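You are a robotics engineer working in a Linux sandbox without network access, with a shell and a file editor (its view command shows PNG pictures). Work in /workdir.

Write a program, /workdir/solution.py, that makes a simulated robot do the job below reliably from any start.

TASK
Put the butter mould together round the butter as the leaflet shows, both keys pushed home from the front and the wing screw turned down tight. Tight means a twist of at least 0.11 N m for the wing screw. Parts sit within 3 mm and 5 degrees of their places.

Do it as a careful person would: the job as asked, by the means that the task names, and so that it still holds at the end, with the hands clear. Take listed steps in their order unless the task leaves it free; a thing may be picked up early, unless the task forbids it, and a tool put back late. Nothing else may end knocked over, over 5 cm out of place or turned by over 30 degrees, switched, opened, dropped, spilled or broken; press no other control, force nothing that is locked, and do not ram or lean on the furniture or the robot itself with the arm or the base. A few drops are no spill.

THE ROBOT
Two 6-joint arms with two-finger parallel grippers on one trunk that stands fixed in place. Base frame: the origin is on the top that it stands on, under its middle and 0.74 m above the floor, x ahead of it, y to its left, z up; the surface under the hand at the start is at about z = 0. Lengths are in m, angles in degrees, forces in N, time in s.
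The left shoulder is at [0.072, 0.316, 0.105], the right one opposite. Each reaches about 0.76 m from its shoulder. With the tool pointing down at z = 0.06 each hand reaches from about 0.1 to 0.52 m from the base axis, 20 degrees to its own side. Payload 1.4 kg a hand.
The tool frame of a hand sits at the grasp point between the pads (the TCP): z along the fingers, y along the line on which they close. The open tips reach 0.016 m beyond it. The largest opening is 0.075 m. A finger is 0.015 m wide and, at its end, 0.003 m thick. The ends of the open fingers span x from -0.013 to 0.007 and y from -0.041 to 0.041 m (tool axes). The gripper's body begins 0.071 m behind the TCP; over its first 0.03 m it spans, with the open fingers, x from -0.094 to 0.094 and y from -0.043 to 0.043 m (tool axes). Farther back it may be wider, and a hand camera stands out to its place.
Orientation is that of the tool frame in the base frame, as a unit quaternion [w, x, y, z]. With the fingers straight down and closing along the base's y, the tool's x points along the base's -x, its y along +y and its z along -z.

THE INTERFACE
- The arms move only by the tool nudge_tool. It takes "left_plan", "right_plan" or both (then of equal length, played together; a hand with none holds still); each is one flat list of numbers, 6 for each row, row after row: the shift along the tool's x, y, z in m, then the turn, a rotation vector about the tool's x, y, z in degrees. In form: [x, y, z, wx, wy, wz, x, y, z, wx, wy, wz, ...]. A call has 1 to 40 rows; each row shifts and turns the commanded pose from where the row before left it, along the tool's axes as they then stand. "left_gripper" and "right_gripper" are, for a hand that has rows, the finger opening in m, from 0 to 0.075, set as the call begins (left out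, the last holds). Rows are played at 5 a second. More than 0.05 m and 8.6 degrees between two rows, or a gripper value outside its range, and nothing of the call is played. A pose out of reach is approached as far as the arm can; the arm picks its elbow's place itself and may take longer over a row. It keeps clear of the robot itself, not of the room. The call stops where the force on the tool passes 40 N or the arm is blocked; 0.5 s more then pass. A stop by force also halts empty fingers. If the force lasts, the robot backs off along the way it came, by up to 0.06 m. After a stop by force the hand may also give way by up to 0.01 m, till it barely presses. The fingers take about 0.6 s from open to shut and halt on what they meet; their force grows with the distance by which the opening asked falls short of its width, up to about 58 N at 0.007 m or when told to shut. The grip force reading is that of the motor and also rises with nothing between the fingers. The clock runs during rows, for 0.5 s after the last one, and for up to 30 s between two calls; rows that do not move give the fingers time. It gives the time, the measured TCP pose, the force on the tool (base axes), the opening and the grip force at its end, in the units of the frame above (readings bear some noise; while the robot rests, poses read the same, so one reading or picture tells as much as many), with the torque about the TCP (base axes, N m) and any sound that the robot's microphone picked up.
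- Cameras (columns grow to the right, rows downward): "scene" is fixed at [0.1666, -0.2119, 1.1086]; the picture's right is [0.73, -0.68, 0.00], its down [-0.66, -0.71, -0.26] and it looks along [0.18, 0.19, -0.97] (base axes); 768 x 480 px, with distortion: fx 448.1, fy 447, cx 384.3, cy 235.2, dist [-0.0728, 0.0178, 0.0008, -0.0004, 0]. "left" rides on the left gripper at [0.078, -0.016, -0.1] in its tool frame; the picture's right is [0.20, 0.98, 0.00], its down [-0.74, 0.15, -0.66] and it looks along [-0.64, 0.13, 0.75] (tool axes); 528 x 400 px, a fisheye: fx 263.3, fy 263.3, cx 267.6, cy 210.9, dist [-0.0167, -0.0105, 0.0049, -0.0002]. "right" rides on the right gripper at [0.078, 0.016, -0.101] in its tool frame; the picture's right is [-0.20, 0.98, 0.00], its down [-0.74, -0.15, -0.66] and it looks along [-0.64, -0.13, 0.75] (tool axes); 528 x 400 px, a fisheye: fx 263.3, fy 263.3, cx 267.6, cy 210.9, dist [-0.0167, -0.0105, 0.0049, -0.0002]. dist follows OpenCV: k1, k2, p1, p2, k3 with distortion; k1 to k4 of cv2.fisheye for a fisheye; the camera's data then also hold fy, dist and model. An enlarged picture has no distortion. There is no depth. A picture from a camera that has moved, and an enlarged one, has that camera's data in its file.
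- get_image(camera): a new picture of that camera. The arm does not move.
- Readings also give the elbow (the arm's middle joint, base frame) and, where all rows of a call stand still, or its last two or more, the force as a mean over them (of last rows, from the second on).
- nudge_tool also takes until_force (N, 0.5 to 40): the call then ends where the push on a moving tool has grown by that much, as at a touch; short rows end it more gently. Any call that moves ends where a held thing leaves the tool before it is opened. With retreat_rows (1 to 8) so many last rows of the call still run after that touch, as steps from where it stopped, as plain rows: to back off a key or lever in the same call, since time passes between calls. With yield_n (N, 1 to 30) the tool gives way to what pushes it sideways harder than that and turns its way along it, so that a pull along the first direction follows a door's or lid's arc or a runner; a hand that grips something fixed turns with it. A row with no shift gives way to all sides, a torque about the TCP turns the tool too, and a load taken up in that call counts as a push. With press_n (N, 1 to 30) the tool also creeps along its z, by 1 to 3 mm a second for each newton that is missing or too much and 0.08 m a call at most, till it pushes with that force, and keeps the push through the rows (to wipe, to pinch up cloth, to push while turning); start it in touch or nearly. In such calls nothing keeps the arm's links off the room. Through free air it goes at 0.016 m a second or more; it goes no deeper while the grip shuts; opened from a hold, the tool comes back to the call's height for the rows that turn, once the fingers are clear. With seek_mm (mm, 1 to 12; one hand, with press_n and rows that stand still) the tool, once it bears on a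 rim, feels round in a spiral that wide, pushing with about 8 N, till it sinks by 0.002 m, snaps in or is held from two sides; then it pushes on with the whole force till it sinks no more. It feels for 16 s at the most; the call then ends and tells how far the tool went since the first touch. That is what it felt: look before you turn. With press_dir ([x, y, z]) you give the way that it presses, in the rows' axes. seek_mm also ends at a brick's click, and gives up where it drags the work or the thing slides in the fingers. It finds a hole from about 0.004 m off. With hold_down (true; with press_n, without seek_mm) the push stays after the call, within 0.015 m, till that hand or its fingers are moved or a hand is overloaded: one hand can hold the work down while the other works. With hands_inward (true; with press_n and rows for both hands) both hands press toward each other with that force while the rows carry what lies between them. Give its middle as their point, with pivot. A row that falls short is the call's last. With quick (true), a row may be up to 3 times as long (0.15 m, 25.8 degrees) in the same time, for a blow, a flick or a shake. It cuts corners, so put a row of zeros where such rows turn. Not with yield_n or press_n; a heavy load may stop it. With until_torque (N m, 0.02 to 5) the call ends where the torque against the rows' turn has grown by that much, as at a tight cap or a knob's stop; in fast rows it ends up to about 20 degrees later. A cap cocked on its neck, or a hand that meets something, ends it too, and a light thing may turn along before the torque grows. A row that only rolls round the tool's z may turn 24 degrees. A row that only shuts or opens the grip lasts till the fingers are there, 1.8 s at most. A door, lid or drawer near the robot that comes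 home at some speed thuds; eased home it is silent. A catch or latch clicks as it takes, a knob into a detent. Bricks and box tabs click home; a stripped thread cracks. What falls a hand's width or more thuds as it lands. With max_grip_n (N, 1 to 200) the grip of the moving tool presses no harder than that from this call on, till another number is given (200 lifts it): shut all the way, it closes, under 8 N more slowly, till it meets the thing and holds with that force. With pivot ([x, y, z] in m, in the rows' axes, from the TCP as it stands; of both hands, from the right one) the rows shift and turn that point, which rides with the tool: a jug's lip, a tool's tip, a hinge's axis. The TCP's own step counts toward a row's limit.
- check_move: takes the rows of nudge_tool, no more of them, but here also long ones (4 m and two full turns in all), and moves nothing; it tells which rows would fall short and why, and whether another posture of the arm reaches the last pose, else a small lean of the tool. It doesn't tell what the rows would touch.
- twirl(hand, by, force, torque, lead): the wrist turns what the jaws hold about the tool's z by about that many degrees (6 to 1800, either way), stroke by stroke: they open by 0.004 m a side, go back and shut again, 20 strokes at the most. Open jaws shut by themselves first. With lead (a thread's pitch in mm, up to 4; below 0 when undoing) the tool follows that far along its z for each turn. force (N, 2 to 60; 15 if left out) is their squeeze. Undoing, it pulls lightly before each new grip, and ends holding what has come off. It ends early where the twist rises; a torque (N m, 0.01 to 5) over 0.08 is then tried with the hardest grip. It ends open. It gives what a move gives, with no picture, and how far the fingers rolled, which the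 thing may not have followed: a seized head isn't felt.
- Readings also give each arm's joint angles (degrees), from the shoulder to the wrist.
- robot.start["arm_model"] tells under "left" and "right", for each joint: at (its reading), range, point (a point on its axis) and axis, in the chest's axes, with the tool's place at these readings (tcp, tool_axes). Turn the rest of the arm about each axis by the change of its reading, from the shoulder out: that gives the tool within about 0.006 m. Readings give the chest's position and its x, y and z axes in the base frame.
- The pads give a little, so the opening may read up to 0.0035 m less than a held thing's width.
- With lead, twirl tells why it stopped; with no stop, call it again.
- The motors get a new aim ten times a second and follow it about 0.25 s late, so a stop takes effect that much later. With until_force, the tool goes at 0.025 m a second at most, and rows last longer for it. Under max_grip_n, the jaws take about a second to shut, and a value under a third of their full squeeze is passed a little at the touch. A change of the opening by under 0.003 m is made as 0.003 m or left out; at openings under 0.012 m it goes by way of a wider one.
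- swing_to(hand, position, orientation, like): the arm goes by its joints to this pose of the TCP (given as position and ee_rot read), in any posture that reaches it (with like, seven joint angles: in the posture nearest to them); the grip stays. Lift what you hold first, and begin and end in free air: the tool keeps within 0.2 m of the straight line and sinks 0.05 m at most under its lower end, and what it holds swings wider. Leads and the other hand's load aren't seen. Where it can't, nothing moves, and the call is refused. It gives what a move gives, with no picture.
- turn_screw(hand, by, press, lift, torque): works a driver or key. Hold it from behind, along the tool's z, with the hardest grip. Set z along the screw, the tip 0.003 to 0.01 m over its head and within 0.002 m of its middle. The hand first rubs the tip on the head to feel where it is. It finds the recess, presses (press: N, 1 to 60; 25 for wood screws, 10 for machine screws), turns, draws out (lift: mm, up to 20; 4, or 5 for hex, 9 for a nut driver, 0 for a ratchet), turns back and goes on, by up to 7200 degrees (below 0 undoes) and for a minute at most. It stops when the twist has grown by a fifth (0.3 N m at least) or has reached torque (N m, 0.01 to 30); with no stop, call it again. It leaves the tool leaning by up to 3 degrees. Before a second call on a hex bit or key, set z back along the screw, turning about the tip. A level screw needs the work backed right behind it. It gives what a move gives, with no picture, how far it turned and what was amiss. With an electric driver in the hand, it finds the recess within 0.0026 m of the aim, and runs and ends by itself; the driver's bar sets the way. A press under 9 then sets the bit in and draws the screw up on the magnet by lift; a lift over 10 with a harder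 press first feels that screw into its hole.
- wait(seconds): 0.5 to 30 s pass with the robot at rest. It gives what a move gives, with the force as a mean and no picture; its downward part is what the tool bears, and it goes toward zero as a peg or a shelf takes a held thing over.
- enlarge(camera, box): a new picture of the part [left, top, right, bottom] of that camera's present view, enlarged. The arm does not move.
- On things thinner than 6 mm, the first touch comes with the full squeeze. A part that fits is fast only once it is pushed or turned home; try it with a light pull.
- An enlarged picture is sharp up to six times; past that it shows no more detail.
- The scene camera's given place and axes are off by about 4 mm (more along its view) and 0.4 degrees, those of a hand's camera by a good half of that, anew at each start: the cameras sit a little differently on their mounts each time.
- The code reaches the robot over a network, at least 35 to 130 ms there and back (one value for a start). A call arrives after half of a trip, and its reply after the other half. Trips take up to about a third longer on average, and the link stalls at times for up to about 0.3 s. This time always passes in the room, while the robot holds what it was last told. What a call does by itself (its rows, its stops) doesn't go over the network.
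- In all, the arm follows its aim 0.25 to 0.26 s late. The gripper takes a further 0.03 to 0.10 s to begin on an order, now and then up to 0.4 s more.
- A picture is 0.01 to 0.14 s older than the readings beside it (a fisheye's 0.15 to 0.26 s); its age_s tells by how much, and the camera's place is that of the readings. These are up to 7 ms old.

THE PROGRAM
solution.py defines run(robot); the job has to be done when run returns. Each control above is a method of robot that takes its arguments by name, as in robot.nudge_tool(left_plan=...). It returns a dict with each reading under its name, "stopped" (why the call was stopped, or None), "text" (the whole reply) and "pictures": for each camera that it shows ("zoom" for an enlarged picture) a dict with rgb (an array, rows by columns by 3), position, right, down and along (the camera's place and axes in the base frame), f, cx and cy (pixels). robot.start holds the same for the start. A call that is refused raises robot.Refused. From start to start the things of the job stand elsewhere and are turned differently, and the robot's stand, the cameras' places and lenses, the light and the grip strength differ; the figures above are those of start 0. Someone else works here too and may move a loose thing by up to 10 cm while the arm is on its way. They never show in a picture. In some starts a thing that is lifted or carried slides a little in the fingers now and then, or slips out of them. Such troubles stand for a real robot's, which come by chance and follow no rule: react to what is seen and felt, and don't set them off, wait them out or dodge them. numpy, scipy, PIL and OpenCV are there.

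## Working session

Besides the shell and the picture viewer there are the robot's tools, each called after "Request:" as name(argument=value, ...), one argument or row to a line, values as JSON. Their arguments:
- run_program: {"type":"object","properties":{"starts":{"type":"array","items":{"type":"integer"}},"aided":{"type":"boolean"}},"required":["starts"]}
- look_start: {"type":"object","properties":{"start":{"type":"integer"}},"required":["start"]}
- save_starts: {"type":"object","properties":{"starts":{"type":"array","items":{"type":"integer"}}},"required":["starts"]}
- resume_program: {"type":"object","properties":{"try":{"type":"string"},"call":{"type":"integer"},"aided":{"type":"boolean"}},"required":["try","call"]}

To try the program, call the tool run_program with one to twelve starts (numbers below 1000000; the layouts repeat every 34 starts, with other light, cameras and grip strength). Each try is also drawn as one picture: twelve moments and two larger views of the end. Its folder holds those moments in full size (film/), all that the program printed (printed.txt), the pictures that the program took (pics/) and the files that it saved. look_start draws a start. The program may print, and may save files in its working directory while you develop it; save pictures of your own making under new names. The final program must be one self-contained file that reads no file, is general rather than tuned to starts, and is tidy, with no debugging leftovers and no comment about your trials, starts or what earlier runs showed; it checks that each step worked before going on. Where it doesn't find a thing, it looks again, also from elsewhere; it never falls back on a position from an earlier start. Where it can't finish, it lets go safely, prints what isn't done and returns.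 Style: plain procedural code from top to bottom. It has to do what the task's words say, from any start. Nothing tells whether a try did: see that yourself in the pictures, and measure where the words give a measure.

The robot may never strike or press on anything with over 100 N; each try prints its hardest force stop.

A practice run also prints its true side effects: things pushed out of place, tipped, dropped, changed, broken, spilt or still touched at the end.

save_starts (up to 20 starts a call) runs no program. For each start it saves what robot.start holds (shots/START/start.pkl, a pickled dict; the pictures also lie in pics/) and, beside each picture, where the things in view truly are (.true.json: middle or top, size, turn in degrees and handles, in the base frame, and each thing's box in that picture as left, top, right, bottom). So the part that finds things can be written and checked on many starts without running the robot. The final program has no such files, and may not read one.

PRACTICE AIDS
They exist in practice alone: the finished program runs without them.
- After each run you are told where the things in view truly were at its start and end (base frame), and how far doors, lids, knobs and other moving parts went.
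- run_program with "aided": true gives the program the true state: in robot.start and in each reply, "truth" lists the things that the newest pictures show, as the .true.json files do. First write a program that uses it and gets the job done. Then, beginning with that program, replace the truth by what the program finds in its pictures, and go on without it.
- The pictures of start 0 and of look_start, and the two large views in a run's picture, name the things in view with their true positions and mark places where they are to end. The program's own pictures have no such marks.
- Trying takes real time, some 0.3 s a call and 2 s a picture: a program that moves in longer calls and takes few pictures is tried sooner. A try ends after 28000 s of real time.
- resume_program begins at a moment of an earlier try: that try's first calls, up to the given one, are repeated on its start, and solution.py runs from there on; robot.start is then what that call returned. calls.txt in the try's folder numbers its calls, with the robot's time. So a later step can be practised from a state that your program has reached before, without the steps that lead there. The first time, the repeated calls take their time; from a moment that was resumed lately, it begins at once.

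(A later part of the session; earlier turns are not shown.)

```bash
cd /workdir; ls; ls w; wc -l w/*.py
```

```text
pics
runs
shots
solution.py
start0
w
a.png
b.png
bundle.pkl
bundle.py
bundle2.pkl
dims.py
e1.py
e2.py
e3.py
init005.pkl
k0.py
kin0.py
lay.py
t.py
ut.py
v0.py
v1.py
z2.png
z3.png
z4.png
z5.png
   60 w/bundle.py
   38 w/dims.py
   47 w/e1.py
   32 w/e2.py
   23 w/e3.py
  135 w/k0.py
   21 w/kin0.py
   18 w/lay.py
   29 w/t.py
   10 w/ut.py
  151 w/v0.py
   52 w/v1.py
  616 total
```

```bash
cd /workdir; cat w/k0.py; cat w/v0.py
```

```text
import pickle, time
import cv2
import numpy as np
from scipy.spatial.transform import Rotation

SIDE = {'left': 1.0, 'right': -1.0}
LOW = np.radians([-145, -86, -86, -88, -88, -118])
HIGH = np.radians([145, 116, 85, 88, 88, 118])
S = {}

def rot(v):
    return cv2.Rodrigues(np.asarray(v, float))[0]
def rotvec(R):
    return Rotation.from_matrix(R).as_rotvec()
def pose(p=(0, 0, 0), v=(0, 0, 0)):
    T = np.eye(4); T[:3, :3] = rot(v); T[:3, 3] = p
    return T
def inv(T):
    U = np.eye(4); U[:3, :3] = T[:3, :3].T; U[:3, 3] = -T[:3, :3].T @ T[:3, 3]
    return U
def apply(T, P):
    return np.asarray(P) @ T[:3, :3].T + T[:3, 3]
def unit(v):
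    return np.asarray(v, float) / np.linalg.norm(v)
FLANGE = np.array([[0, 0, 1, 0.1663], [0, 1, 0, 0], [-1, 0, 0, -0.044], [0, 0, 0, 1.0]])
def links(hand, q):
    T1 = pose((0.06, 0.3 * SIDE[hand], 0.105), (0, 0, q[0]))
    T2 = T1 @ pose((0.02, 0, 0), (0, q[1], 0))
    T3 = T2 @ pose((0, 0, 0.264), (0, q[2], 0))
    T4 = T3 @ pose((0.245, 0, 0.06), (0, q[3], 0))
    T5 = T4 @ pose((0.074, 0, 0), (0, 0, -q[4]))
    T6 = T5 @ pose(v=(q[5], 0, 0))
    return [T1, T2, T3, T4, T5, T6, T6 @ FLANGE]
def fk(hand, q):
    return links(hand, q)[-1]
def ik(hand, T, margin=2.0):
    x, z = T[:3, 0], T[:3, 2]
    w = T[:3, 3] - 0.1663 * z - 0.044 * x - (0.06, 0.3 * SIDE[hand], 0.105)
    q1 = np.arctan2(w[1], w[0])
    out, side = np.array([np.cos(q1), np.sin(q1), 0]), np.array([-np.sin(q1), np.cos(q1), 0])
    q5 = -np.arcsin(np.clip(z @ side, -1, 1))
    pitch = np.arctan2(-z[2], z @ out)
    up = out * np.sin(pitch) + np.array([0, 0, np.cos(pitch)])
    q6 = np.arctan2(T[:3, 1] @ up, -x @ up)
    r, h = w @ out - 0.02 - 0.074 * np.cos(pitch), w[2] + 0.074 * np.sin(pitch)
    a, b, d = 0.264, np.hypot(0.245, 0.06), np.hypot(r, h)
    if not 0.1 < d < a + b - 0.006:
        return None
    q2 = np.arctan2(r, h) - np.arccos((a * a + d * d - b * b) / (2 * a * d))
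    q3 = np.arccos((d * d - a * a - b * b) / (2 * a * b)) - np.arctan2(0.245, 0.06)
    q = np.array([q1, q2, q3, pitch - q2 - q3, q5, q6])
    m = np.radians(margin)
    return q if np.all(q > LOW + m) and np.all(q < HIGH - m) else None
def read(r):
    S['last'] = r
    for h in SIDE:
        w, x, y, z = r[h + '_ee_rot']
        T = np.eye(4); T[:3, :3] = Rotation.from_quat([x, y, z, w]).as_matrix(); T[:3, 3] = r[h + '_position']
        a = np.radians(r[h + '_joint angles']); s = -SIDE[h]
        S[h]['T'] = T
        S[h]['q'] = np.array([s * a[0], a[1], a[3] - np.pi / 2, a[4], s * (a[5] - np.pi / 2), s * a[6]])
        S[h]['F'] = np.array(r[h + '_wrist_force']); S[h]['M'] = np.array(r[h + '_wrist_torque']); S[h]['gap'] = r[h + '_finger_gap']
def begin(robot):
    S['robot'] = robot
    for h in SIDE: S[h] = {}
    read(robot.start)
    for h in SIDE: S[h]['cmd'] = S[h]['T'].copy()
def send(hand, poses, grip=None, **kw):
    for i in range(0, len(poses), 40):
        rows = []
        for T in poses[i:i + 40]:
            D = inv(S[hand]['cmd']) @ T
            rows += list(D[:3, 3]) + list(np.degrees(rotvec(D[:3, :3])))
            S[hand]['cmd'] = T
        args = {hand + '_plan': [float(v) for v in rows]}
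        if grip is not None: args[hand + '_gripper'] = grip
        r = S['robot'].nudge_tool(**args, **kw)
        read(r)
        if r['stopped'] or any('out of reach' in k for k in r):
            print('STOP', r['stopped'], [(k, r[k]) for k in r if 'out of reach' in k])
            S[hand]['cmd'] = S[hand]['T'].copy()
            return r
    return r
def joint_path(hand, q0, q1, step=0.035, turn=7.0):
    n = 1
    while True:
        P = [fk(hand, q0 + (q1 - q0) * i / n) for i in range(n + 1)]
        D = [inv(a) @ b for a, b in zip(P, P[1:])]
        worst = max(max(np.linalg.norm(d[:3, 3]) / step, np.degrees(np.linalg.norm(rotvec(d[:3, :3]))) / turn) for d in D)
        if worst <= 1: return P[1:]
        n = max(n + 1, int(n * worst))
def go(hand, q, **kw):
    return send(hand, joint_path(hand, ik(hand, S[hand]['cmd'], -5), np.asarray(q)), **kw)
CAM = {h: np.array([0.078, -0.016 * SIDE[h], -0.1005]) for h in SIDE}
def frame(z, x):
    z = unit(z); y = unit(np.cross(z, x)); T = np.eye(4); T[:3, :3] = np.c_[np.cross(y, z), y, z]
    return T
def view_pose(hand, eye, target, aim=(-0.3, 0, 1)):
    best = None
    B = frame(aim, (1, 0, 0))
    for roll in np.radians(np.arange(-180, 180, 10)):
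        T = frame(np.subtract(target, eye), (-1, 0, -0.5)) @ pose(v=(0, 0, roll)) @ inv(B)
        T[:3, 3] = eye - T[:3, :3] @ CAM[hand]
        q = ik(hand, T)
        if q is not None:
            c = abs(q[5]) + abs(q[4])
            if best is None or c < best[0]: best = (c, q)
    return None if best is None else best[1]
def project(c, P):
    X = (np.asarray(P, float) - c['position']) @ np.array([c['right'], c['down'], c['along']]).T
    if c.get('model') == 'fisheye':
        r = np.hypot(X[..., 0], X[..., 1]) + 1e-12; t = np.arctan2(r, X[..., 2]); k = c['dist']
        s = t * (1 + k[0] * t**2 + k[1] * t**4 + k[2] * t**6 + k[3] * t**8) / r
        return np.stack([c['f'] * s * X[..., 0] + c['cx'], c['fy'] * s * X[..., 1] + c['cy']], -1)
    x, y = X[..., 0] / X[..., 2], X[..., 1] / X[..., 2]
    if c.get('model') == 'radial':
        k = c['dist']; r2 = x * x + y * y; s = 1 + k[0] * r2 + k[1] * r2**2 + k[4] * r2**3
        x, y = x * s + 2 * k[2] * x * y + k[3] * (r2 + 2 * x * x), y * s + k[2] * (r2 + 2 * y * y) + 2 * k[3] * x * y
    return np.stack([c['f'] * x + c['cx'], c.get('fy', c['f']) * y + c['cy']], -1)
SHOTS = []
def snap(cam, tag, box=None):
    if box is None: c = S['robot'].get_image(camera=cam)['pictures'][cam]
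    else: c = S['robot'].enlarge(camera=cam, box=[int(round(b)) for b in box])['pictures']['zoom']
    c = dict(c); c.update(tag=tag, cam=cam, arms={h: dict(S[h]) for h in SIDE}); SHOTS.append(c)
    return c
def zoom_on(cam, full, P, tag, pad=10):
    uv = project(full, P); H, W = full['rgb'].shape[:2]
    lo, hi = np.maximum(uv.min(0) - pad, 0), np.minimum(uv.max(0) + pad, (W, H))
    if min(hi - lo) < 10: return None
    return snap(cam, tag, [*lo, *hi])
def corners(t):
    s = np.array(t['size']) / 2
    return apply(pose(t['centre'], (0, 0, np.radians(t['yaw']))), [s * (i, j, k) for i in (-1, 1) for j in (-1, 1) for k in (-1, 1)])
def dump():
    pickle.dump(SHOTS, open('shots.pkl', 'wb'))
def rect(w, h, r=0.0, at=(0, 0), n=5):
    pts = []
    for k, (sx, sy) in enumerate(((1, 1), (-1, 1), (-1, -1), (1, -1))):
        for a in (np.linspace(0, 1, n) if r else (0,)):
            t = (k + a) * np.pi / 2
            pts.append((at[0] + sx * (w / 2 - r) + r * np.cos(t), at[1] + sy * (h / 2 - r) + r * np.sin(t)))
    return np.array(pts)
def disc(r, at=(0, 0), n=24):
    t = np.arange(n) * 2 * np.pi / n
    return np.c_[at[0] + r * np.cos(t), at[1] + r * np.sin(t)]
def mirrored(half):
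    half = np.array(half, float)
    return np.vstack([half, half[::-1] * (-1, 1)])
AXES = {'z': np.eye(3), 'y': np.array([[1, 0, 0], [0, 0, -1], [0, 1, 0.0]]), 'x': np.array([[0, 0, 1], [1, 0, 0], [0, 1, 0.0]])}
def prism(outline, lo, hi, axis='z', holes=(), bevel=0.0):
    loops = [np.array(outline, float) / 1000] + [np.array(h, float)[::-1] / 1000 for h in holes]
    return dict(R=AXES[axis], loops=loops, lo=lo / 1000, hi=hi / 1000, bevel=bevel / 1000, a=np.vstack(loops),
                b=np.vstack([np.roll(l, -1, 0) for l in loops]))
def in_outline(pr, xy):
    a, b = pr['a'], pr['b']
    y = xy[:, 1:2]
    cross = a[:, 0] + (y - a[:, 1]) * (b[:, 0] - a[:, 0]) / (b[:, 1] - a[:, 1] + 1e-15)
    return (((a[:, 1] > y) != (b[:, 1] > y)) & (xy[:, :1] < cross)).sum(1) % 2 == 1
def inside(prisms, P):
    hit = np.zeros(len(P), bool)
    for pr in prisms:
        L = P @ pr['R']
        i = np.flatnonzero((L[:, 2] > pr['lo']) & (L[:, 2] < pr['hi']) & ~hit)
        hit[i] = in_outline(pr, L[i, :2])
    return hit
def blocked(prisms, P, eye):
    hit = np.zeros(len(P), bool)
    for pr in prisms:
        L, d = P @ pr['R'], (eye - P) @ pr['R'] + 1e-12
        t0, t1 = (np.append(pr['a'].min(0), pr['lo']) - L) / d, (np.append(pr['a'].max(0), pr['hi']) - L) / d
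        near, far = np.maximum(np.minimum(t0, t1).max(1), 0), np.minimum(np.maximum(t0, t1).min(1), 1)
        i = np.flatnonzero((near < far) & ~hit)
        if len(i):
            p, v = L[i, :2] + d[i, :2] * near[i, None], d[i, :2] * (far - near)[i, None]
            e, w = pr['b'] - pr['a'], pr['a'] - p[:, None]
            det = v[:, :1] * e[:, 1] - v[:, 1:] * e[:, 0] + 1e-18
            s, u = (w[..., 0] * e[:, 1] - w[..., 1] * e[:, 0]) / det, (w[..., 0] * v[:, 1:] - w[..., 1] * v[:, :1]) / det
            hit[i] = ((s > 0) & (s < 1) & (u >= 0) & (u <= 1)).any(1) | in_outline(pr, p + v / 2)
    return hit
def shape(prisms, step=0.0015, counts=None, keep=None):
    rows = []; made = []
    def edge(pr, a, b, n1, n2, bevel, smooth):
        size = np.linalg.norm(b - a)
        n = max(1, int(size / step)) if counts is None else counts[len(made)]
        made.append(n)
        for u in (np.arange(n) + 0.5) / n:
            rows.append(np.r_[pr['R'] @ (a + (b - a) * u), pr['R'] @ (b - a) / size, pr['R'] @ n1, pr['R'] @ n2, bevel, smooth])
    up = np.array([0, 0, 1.0])
    for pr in prisms:
        for k, loop in enumerate(pr['loops']):
            V = np.c_[loop, np.zeros(len(loop))]
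            N = [unit(np.cross(b - a, up)) for a, b in zip(V, np.roll(V, -1, 0))]
            bevel = 0 if k else pr['bevel']
            for i, (a, b) in enumerate(zip(V, np.roll(V, -1, 0))):
                edge(pr, a + up * pr['lo'], b + up * pr['lo'], N[i], -up, bevel, 0)
                edge(pr, a + up * pr['hi'], b + up * pr['hi'], N[i], up, bevel, 0)
                convex = np.cross(N[i - 1], N[i])[2] > 0
                edge(pr, a + up * pr['lo'], a + up * pr['hi'], N[i - 1], N[i], bevel * convex, N[i - 1] @ N[i] > 0.86)
    E = np.array(rows)
    P, D, N1 = E[:, :3], E[:, 3:6], E[:, 6:9]
    ring = [N1 * np.cos(t) + np.cross(D, N1) * np.sin(t) for t in (np.arange(16) + 0.5) * np.pi / 8]
    solid = np.array([inside(prisms, P + 0.0003 * r) for r in ring])
    filled = solid.sum(0)
    out = -sum(r * s[:, None] for r, s in zip(ring, solid))
    out /= np.linalg.norm(out, axis=1, keepdims=True) + 1e-9
    if keep is None: keep = (filled < 15) & ((filled != 8) | (E[:, 13] > 0))
    box = np.vstack([np.c_[pr['a'], np.full(len(pr['a']), z)] @ pr['R'].T for pr in prisms for z in (pr['lo'], pr['hi'])])
    return dict(prisms=prisms, P=P[keep], D=D[keep], N1=N1[keep], N2=E[keep, 9:12], out=out[keep], smooth=E[keep, 13] > 0,
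                bevel=(E[:, 12] * (filled <= 8))[keep], lo=box.min(0), hi=box.max(0), counts=made, keep=keep)
def seen_points(sh, i, eye):
    P, D, N1, N2, r = (sh[k][i] for k in ('P', 'D', 'N1', 'N2', 'bevel'))
    v = eye - P
    f1, f2 = (N1 * v).sum(1) > 0, (N2 * v).sum(1) > 0
    m = np.cross(D, v); mid = N1 + N2
    m = np.where((f1 != f2)[:, None], m * np.sign((m * mid).sum(1))[:, None], mid)
    m /= np.linalg.norm(m, axis=1, keepdims=True) + 1e-12
    return P + r[:, None] * (m - mid / (1 + (N1 * N2).sum(1))[:, None]), f1 != f2
def lens(c, X):
    if c.get('model') == 'fisheye':
        r = np.hypot(X[..., 0], X[..., 1]) + 1e-12; t = np.arctan2(r, X[..., 2]); k = c['dist']
        s = t * (1 + k[0] * t**2 + k[1] * t**4 + k[2] * t**6 + k[3] * t**8) / r
        x, y = s * X[..., 0], s * X[..., 1]
    else:
        z = np.maximum(X[..., 2], 1e-3); x, y = X[..., 0] / z, X[..., 1] / z
        if c.get('model') == 'radial':
            k = c['dist']; r2 = np.minimum(x * x + y * y, 2.0); s = 1 + k[0] * r2 + k[1] * r2**2 + k[4] * r2**3
            x, y = x * s + 2 * k[2] * x * y + k[3] * (r2 + 2 * x * x), y * s + k[2] * (r2 + 2 * y * y) + 2 * k[3] * x * y
    return np.stack([c['f'] * x + c['cx'], c.get('fy', c['f']) * y + c['cy']], -1)
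def cam_pose(c):
    T = np.eye(4); U, _, V = np.linalg.svd(np.c_[c['right'], c['down'], c['along']]); T[:3, :3] = U @ V; T[:3, 3] = c['position']
    return T
def tone(c):
    if 'tone' not in c:
        c['tone'] = cv2.GaussianBlur(np.log(c['rgb'].astype(np.float32) + 20), (0, 0), 0.8)
    return c['tone']
def outline(c, C, sh, T, others, gap=4.0):
    eye = apply(inv(T), C[:3, 3]); M = inv(C) @ T
    P, rim = seen_points(sh, slice(None), eye)
    X = apply(M, P); uv = lens(c, X); H, W = c['rgb'].shape[:2]
    t = lens(c, X + 1e-4 * sh['D'] @ M[:3, :3].T) - uv
    size = np.linalg.norm(t, axis=1) + 1e-12
    ok = (rim | ~sh['smooth']) & (X[:, 2] > 0.015) & np.all((uv > 4) & (uv < (W - 5, H - 5)), 1)
    if c.get('model') == 'fisheye': ok &= np.hypot(uv[:, 0] - c['cx'], uv[:, 1] - c['cy']) < 270
    run = np.cumsum(np.minimum(size * 15 / gap, 1))
    i = np.flatnonzero(ok & (np.diff(np.floor(run), prepend=0) > 0))
    Q = sh['P'][i] + 0.0002 * sh['out'][i]
    free = ~blocked(sh['prisms'], Q, eye)
    for other, U in others:
        free[free] = ~blocked(other['prisms'], apply(inv(U) @ T, Q[free]), apply(inv(U), C[:3, 3]))
    i = i[free]
    return dict(i=i, P=P[i], uv=uv[i], n=np.c_[-t[i, 1], t[i, 0]] / size[i, None], rim=rim[i])
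def edge_offsets(c, uv, n, reach, many=4):
    s = np.arange(-reach - 2, reach + 3, dtype=np.float32)
    line = 0
    for along in (-2, 0, 2):
        xy = (uv[:, None] + n[:, None] * s[:, None] + along * np.c_[n[:, 1], -n[:, 0]][:, None]).astype(np.float32)
        line = line + cv2.remap(tone(c), xy[..., 0], xy[..., 1], cv2.INTER_LINEAR, borderMode=cv2.BORDER_REPLICATE) / 3
    g = np.linalg.norm(line[:, 2:] - line[:, :-2], axis=2)
    a, b, d = g[:, :-2], g[:, 1:-1], g[:, 2:]
    peak = np.where((b >= a) & (b > d), b, 0)
    at = s[2:-2] + 0.5 * (a - d) / np.minimum(a - 2 * b + d, -1e-6)
    best = np.argsort(-peak, 1)[:, :many]
    return np.take_along_axis(at, best, 1), np.take_along_axis(peak, best, 1)
def edge_maps(c, blur):
    key = ('maps', blur)
    if key not in c:
        im = cv2.GaussianBlur(tone(c), (0, 0), 1.0)
        gx, gy = cv2.Sobel(im, cv2.CV_32F, 1, 0) / 4, cv2.Sobel(im, cv2.CV_32F, 0, 1) / 4
        xx, xy, yy = (gx * gx).sum(2), (gx * gy).sum(2), (gy * gy).sum(2)
        size = np.sqrt(xx + yy); angle = 0.5 * np.arctan2(2 * xy, xx - yy)
        power = size**2 / (size**2 + 0.06**2)
        k = cv2.getStructuringElement(cv2.MORPH_ELLIPSE, (2 * (blur // 2) + 1,) * 2)
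        c[key] = np.array([cv2.GaussianBlur(cv2.dilate((power * np.cos(angle - a)**16).astype(np.float32), k), (0, 0), 0.5 + blur / 3) for a in np.arange(12) * np.pi / 12])
    return c[key]
def support(c, uv, n, blur):
    maps = edge_maps(c, blur); H, W = maps.shape[1:]
    k = np.round(np.arctan2(n[..., 1], n[..., 0]) * 12 / np.pi).astype(int) % 12
    u, v = (uv[..., 0] + 0.5).astype(int), (uv[..., 1] + 0.5).astype(int)
    return maps[k, np.clip(v, 0, H - 1), np.clip(u, 0, W - 1)] * ((u >= 0) & (u < W) & (v >= 0) & (v < H))
def draw(c, outs, scale=1):
    im = cv2.resize(np.clip(c['rgb'] * 1.25, 0, 255).astype(np.uint8), None, fx=scale, fy=scale, interpolation=cv2.INTER_CUBIC)
    for o in outs:
        for k, p in enumerate((o['uv'] + 0.5) * scale - 0.5):
            good = o['w'][k] > 0.3 if 'w' in o else True
            cv2.circle(im, (int(p[0] * 16), int(p[1] * 16)), 12, (0, 255, 0) if good else (255, 0, 0), -1, cv2.LINE_AA, 4)
    return im
```

```bash
cd /workdir; cat w/v1.py; cat w/dims.py; cat w/ut.py; cat w/e2.py; cat w/e3.py
```

```text
def linearise(views, shapes, place, x, gap, only=None, spot=None):
    cams, poses = place(x)
    moved = [place(x + 1e-5 * e) for e in np.eye(len(x))]
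    terms = []
    for k, c in enumerate(views):
        for name in (only or poses):
            o = outline(c, cams[k], shapes[name], poses[name], [(shapes[m], poses[m]) for m in poses if m != name], gap)
            if len(o['i']) < 3: continue
            M = inv(cams[k]) @ poses[name]
            dM = np.array([(inv(a[k]) @ b[name] - M)[:3] for a, b in moved]) / 1e-5
            X = apply(M, o['P'])
            dU = np.stack([lens(c, X + 1e-6 * e) - o['uv'] for e in np.eye(3)], -1) / 1e-6
            o.update(view=k, name=name, M=M, dU=dU, J=dU @ np.einsum('pij,nj->nip', dM, np.c_[o['P'], np.ones(len(X))]), scale=c['f'] / np.linalg.norm(X, axis=1))
            terms.append(o)
    return terms
def search(views, shapes, place, x, spread, only=None, blurs=(15, 9, 9, 5, 5, 3), many=1200, gap=9):
    terms = linearise(views, shapes, place, x, gap, only)
    rng = np.random.default_rng(0)
    if not terms: return x
    Z = rng.normal(size=(many, len(x))); Z[0] = 0
    J = np.concatenate([o['J'].reshape(-1, len(x)) for o in terms]) * spread
    w, V = np.linalg.eigh(J.T @ J / len(J))
    for blur in blurs:
        score = sum(support(views[o['view']], o['uv'] + np.moveaxis(o['J'] @ (Z * spread).T, 2, 0), o['n'], blur).sum(1) for o in terms)
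        score = score / (len(J) / 2) - 0.004 * (Z**2).sum(1)
        best = Z[np.argsort(-score)[:many // 30]]
        Z = np.repeat(best, 30, 0) + (rng.normal(size=(many, len(x))) * np.minimum(0.5, 0.25 * blur / np.sqrt(np.abs(w) + 1e-9))) @ V.T
        Z[::30] = best
    return x + best[0] * spread
def match(o, views, reach):
    o['at'], o['power'] = edge_offsets(views[o['view']], o['uv'], o['n'], reach)
    o['A'] = np.einsum('ni,nip->np', o['n'], o['J'])
def weigh(o, step, tol):
    r = o['at'] - (o['A'] @ step)[:, None]
    sd = np.hypot(tol, 0.00015 * o['scale'])
    good = o['power']**2 / (o['power']**2 + 0.06**2) * np.exp(-0.5 * (r / (1.5 * sd[:, None]))**2)
    k = good.argmax(1)[:, None]
    o['w'], o['r'] = np.take_along_axis(good, k, 1)[:, 0], np.take_along_axis(r, k, 1)[:, 0]
    return o['w'] / (3 * sd)**2
def refine(views, shapes, place, x, spread, only=None, tols=(4, 2, 1, 0.5), gap=5):
    for tol in tols:
        terms = linearise(views, shapes, place, x, gap, only)
        for o in terms: match(o, views, int(3 * tol + 3))
        step = np.zeros(len(x))
        for _ in range(6):
            H, g = np.diag(1 / spread**2), -(x + step) / spread**2
            for o in terms:
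                A = o['A'].T * weigh(o, step, tol)
                H, g = H + A @ o['A'], g + A @ o['r']
            step = step + np.linalg.solve(H, g)
        x = x + step
    return x, terms, H
DIM = dict(bh=28, br=8, gl=151.5, gw=11, gy=32.2, gd=8, px=100, pw=24, pd=32, sh=116, tw=20, td=14, th=156.5, tc=2.5, tcz=4, kw=8, kh=11, kz=141, pgx=30, pgr=4, pgh=5, bb=0.5, pb=1.0,
           hw=21.5, hd=15.5, hx=100, hr=8.5, barr=6, barb=0.5,
           nx=55.7, nw=11, nd=28, nc=2, ncz=3, lb=1.0, ex=32.2, ew=11, ed=28, eb=1.0,
           kl=20, sw=7, shh=9, sz=9, tl=11, tipw=3.5, kb=1.0, ksb=0.5,
           prh=14, bor=11, prb=1.0, pab=0.5, bub=2.5, ww=14, wh=22, wr=7, coh=8, wb=1.0, sr=8, dr=6, sl1=153, sl2=107, slw=12, db=0.5)
DIM.update(bh=32, br=8.3, gl=151.35, gw=11.17, gy=32.07, gd=8, pw=24, pd=32, sh=116.2, tw=20, td=14, th=156.5, tc=2.2, tcz=3.3, kw=8.45, kh=11, kz=138, pgr=4, pgh=5, pgr2=2.2, pgh2=8, bb=0.1, bb0=2, pb=0.9, hw=21.2, hd=15.1, hr=8.57, barr=6.5, nx=55.03, nw=11.4, nd=28.6, nc=2.3, ncz=3.3, lb=0.6, ex=32.03, ew=11.23, ed=28.74, eb=0.6, sw=7, shh=9, sz=4.5, tl=9, kb=1.5, prh=10, bor=13, bub=3.5, ww=14, wh=24, wr=7.5, coh=8, wb=1.5, sr=7.5, db=0.2, db0=1.5, slw=12.7, bor2=12, dh=19)
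def build(name, d):
    d = type('D', (), d)
    if name == 'base':
        tenon = [(-d.tw / 2, d.sh), (d.tw / 2, d.sh), (d.tw / 2, d.th - d.tcz), (d.tw / 2 - d.tc, d.th), (d.tc - d.tw / 2, d.th), (-d.tw / 2, d.th - d.tcz)]
        return [prism(rect(250, 140, d.br), 0, d.bh - d.gd, bevel=d.bb0), prism(rect(250, 140, d.br), d.bh - d.gd, d.bh, holes=[rect(d.gl, d.gw, at=(0, s * d.gy)) for s in (-1, 1)], bevel=d.bb)] + \
            [p for s in (-1, 1) for p in (prism(rect(d.pw, d.pd, at=(s * d.px, 0)), d.bh, d.sh, bevel=d.pb),
                prism(np.add(tenon, (s * d.px, 0)), -d.td / 2, d.td / 2, 'y', [rect(d.kw, d.kh, at=(s * d.px, d.kz))], bevel=d.pb),
                prism(disc(d.pgr, (s * d.pgx, 0), 16), d.bh, d.bh + d.pgh), prism(disc(d.pgr2, (s * d.pgx, 0), 16), d.bh + d.pgh, d.bh + d.pgh2))]
    if name == 'bar':
        return [prism(rect(248, 54, d.barr), 0, 16, holes=[rect(d.hw, d.hd, at=(s * d.hx, 0)) for s in (-1, 1)] + [disc(d.hr)], bevel=d.barb)]
    if name == 'side':
        a, b = d.nx + d.nw / 2, d.nx - d.nw / 2
        return [prism(mirrored([(75, 0), (75, 64), (a + d.nc, 64), (a, 64 - d.ncz), (a, 64 - d.nd), (b, 64 - d.nd), (b, 64 - d.ncz), (b - d.nc, 64)]), -5, 5, 'y', bevel=d.lb)]
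    if name == 'end':
        a, b = d.ex + d.ew / 2, d.ex - d.ew / 2
        return [prism(mirrored([(b - 2, 0), (b, 3), (b, d.ed), (a, d.ed), (a, 3), (a + 2, 0), (52, 0), (52, 56)]), -5, 5, 'y', bevel=d.eb)]
    if name == 'key':
        y = d.kl - 26.5
        return [prism(rect(14, d.kl, at=(0, d.kl / 2 - 26.5)), 0, 18, bevel=d.kb), prism(mirrored([(d.sw / 2, y), (d.sw / 2, 26.5 - d.tl), (d.tipw / 2, 26.5)]), d.sz - d.shh / 2, d.sz + d.shh / 2, bevel=d.ksb)]
    if name == 'press':
        return [prism(rect(98, 52), 0, d.prh, bevel=d.prb), prism(disc(d.bor), d.prh, 33), prism(disc(d.bor2), 33, 34)]
    if name == 'pattern':
        return [prism(rect(98, 52), 0, 12, bevel=d.pab)]
    if name == 'butter':
        return [prism(rect(95, 50), 0, 32, bevel=d.bub)]
    if name == 'slab':
        return [prism(rect(130, 80), 0, 5, bevel=1)]
    if name == 'screw':
        return [prism(rect(50, d.wh, d.wr, (0, 54 - d.wh / 2)), -d.ww / 2, d.ww / 2, 'y', bevel=d.wb), prism(disc(13), 54 - d.wh - d.coh, 54 - d.wh), prism(disc(d.sr), 0, 54 - d.wh - d.coh)]
    if name == 'rack':
        return [prism(rect(180, 207, d.dr), 0, 5, bevel=d.db0), prism(rect(180, 207, d.dr), 5, d.dh, holes=[rect(l, d.slw, at=(0, y)) for l, y in ((d.sl2, -81.5), (d.sl2, -41.5), (d.sl1, -1.5), (d.sl1, 38.5))], bevel=d.db)]
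NAMES = {'mould base': 'base', 'pattern block': 'pattern', 'block of butter': 'butter', 'pressing block': 'press', 'long side': 'side', 'end board': 'end', 'wooden key': 'key', 'bridge bar': 'bar', 'wing screw': 'screw', 'drying block': 'rack', 'butter slab': 'slab'}
import pickle, cv2, numpy as np
def sheet(ims, path, cols=4, size=None, labels=None, gain=1.0):
    if size: ims=[cv2.resize(im,(size,int(round(size*im.shape[0]/im.shape[1]))),interpolation=cv2.INTER_AREA) for im in ims]
    h=max(i.shape[0] for i in ims); w=max(i.shape[1] for i in ims)
    W=np.zeros((h*((len(ims)+cols-1)//cols),w*min(cols,len(ims)),3),np.uint8)
    for k,im in enumerate(ims):
        im=np.ascontiguousarray(np.clip(im*gain,0,255).astype(np.uint8))
        if labels: cv2.putText(im,str(labels[k]),(3,16),0,0.55,(255,255,0),1,cv2.LINE_AA)
        W[k//cols*h:k//cols*h+im.shape[0],k%cols*w:k%cols*w+im.shape[1]]=im
    cv2.imwrite(path,W[...,::-1])
def dither(h, amp=1.0, n=16, w=(0.7, 0.8, 0.8, 1, 1, 1)):
    q = ik(h, S[h]['cmd'], -5)
    return send(h, [fk(h, q + np.radians(amp * (1 - i / n)) * (-1)**i * np.array(w)) for i in range(n + 1)])
def run(robot):
    begin(robot)
    np.set_printoptions(precision=2, suppress=True, linewidth=200)
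    def high(q1): return np.array([q1, 0, -0.2, 1.0, 0, 0])
    for h in SIDE:
        q = S[h]['q'].copy(); q[1:4] = high(0)[1:4]
        go(h, q)
    go('left', high(-0.8)); go('right', high(0.5))
    # left hand is the subject, right camera watches
    P = np.array([0.30, 0.05, 0.16])
    for gap in (0.075, 0.012):
        for roll in (-110, -70, -30, 0, 30, 70, 110):
            ql = np.radians([-47, 10, -5, 80, 0, roll]); go('left', ql, grip=gap)
            W = links('left', ql)[5]; tg = apply(W, (0.09, 0, -0.02))
            if roll == -110:
                qr = view_pose('right', tg + np.array([-0.05, -0.30, 0.0]), tg); print(tg, qr); go('right', qr)
            read(robot.wait(seconds=0.5))
            f = snap('right', 'full grip'); box = tg + 0.1 * np.array([(i, j, k) for i in (-1, 1) for j in (-0.3, 0.3) for k in (-1, 1)])
            zoom_on('right', f, box, 'grip'); f = snap('scene', 'full grip'); zoom_on('scene', f, box, 'grip')
        f = snap('left', 'self'); snap('left', 'self', [150, 120, 400, 300])
    dump(); go('right', high(0.3)); go('left', high(0.8))
    rng = np.random.default_rng(1)
    for amp, n in ((1.0, 16), (1.5, 12), (1.0, 8), (0.7, 12), (1.5, 30)):
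        for k in range(5):
            q = np.radians([40, 22, -10, 70, 0, 0]) + rng.uniform(-0.12, 0.12, 6)
            go('right', q); a = np.degrees(ik('right', S['right']['T'], -5) - q); pa = (S['right']['T'] - S['right']['cmd'])[:3, 3] * 1e3
            dither('right', amp, n)
            print(amp, n, a, '->', np.degrees(ik('right', S['right']['T'], -5) - q), (S['right']['T'] - S['right']['cmd'])[:3, 3] * 1e3, S['right']['F'])
    dump()
def run(robot):
    begin(robot)
    np.set_printoptions(precision=2, suppress=True, linewidth=200)
    dl = np.radians([-2.1, .5, -.3, .5, -3.8, 3.3])
    def high(q1): return np.array([q1, 0, -0.2, 1.0, 0, 0])
    h = 'left'
    q = S[h]['q'].copy(); q[1:4] = high(0)[1:4]; go(h, q); go(h, high(-0.5))
    B = pose((.4422, .229, 0), (0, 0, np.radians(38.1)))
    def G(z, x=0): return pose((-0.1, 0, z)) @ frame((0, 0, -1), (-1, 0, 0)) @ pose((x, 0, 0))
    def cmd(T):
        q = ik(h, T, -10); print(np.degrees(q - dl)); return fk(h, q - dl)
    go(h, ik(h, B @ G(0.19) @ pose(v=(0, -0.25, 0)), -10) - dl)
    send(h, [cmd(B @ G(z) @ pose(v=(0, -t, 0))) for z, t in ((.17, .17), (.15, .1), (.13, .05), (.11, 0), (.105, 0))])
    snap(h, 'a')
    r = send(h, [S[h]['cmd']] * 5, grip=0.0); print(S[h]['gap'], r['left_gripper_force'])
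    for k in range(4):
        P = []
        for u in (np.arange(8) + 1) / 32 + k / 4:
            P.append(cmd(pose((.4422 - 0.035 * u, .229 + 0.0 * u, 0), (0, 0, np.radians(38.1 - 100 * u))) @ G(.105)))
        r = send(h, P); print(S[h]['F'], S[h]['M'], (S[h]['T'] - S[h]['cmd'])[:3, 3] * 1e3, [t for t in r.get('truth', []) if t['name'] == 'mould base'])
        r = robot.get_image(camera='scene'); print([t for t in r.get('truth', []) if t['name'] == 'mould base'])
    send(h, [S[h]['cmd']] * 3, grip=0.075)
    q = S[h]['q'].copy(); q[1:4] = high(0)[1:4]; go(h, q)
```

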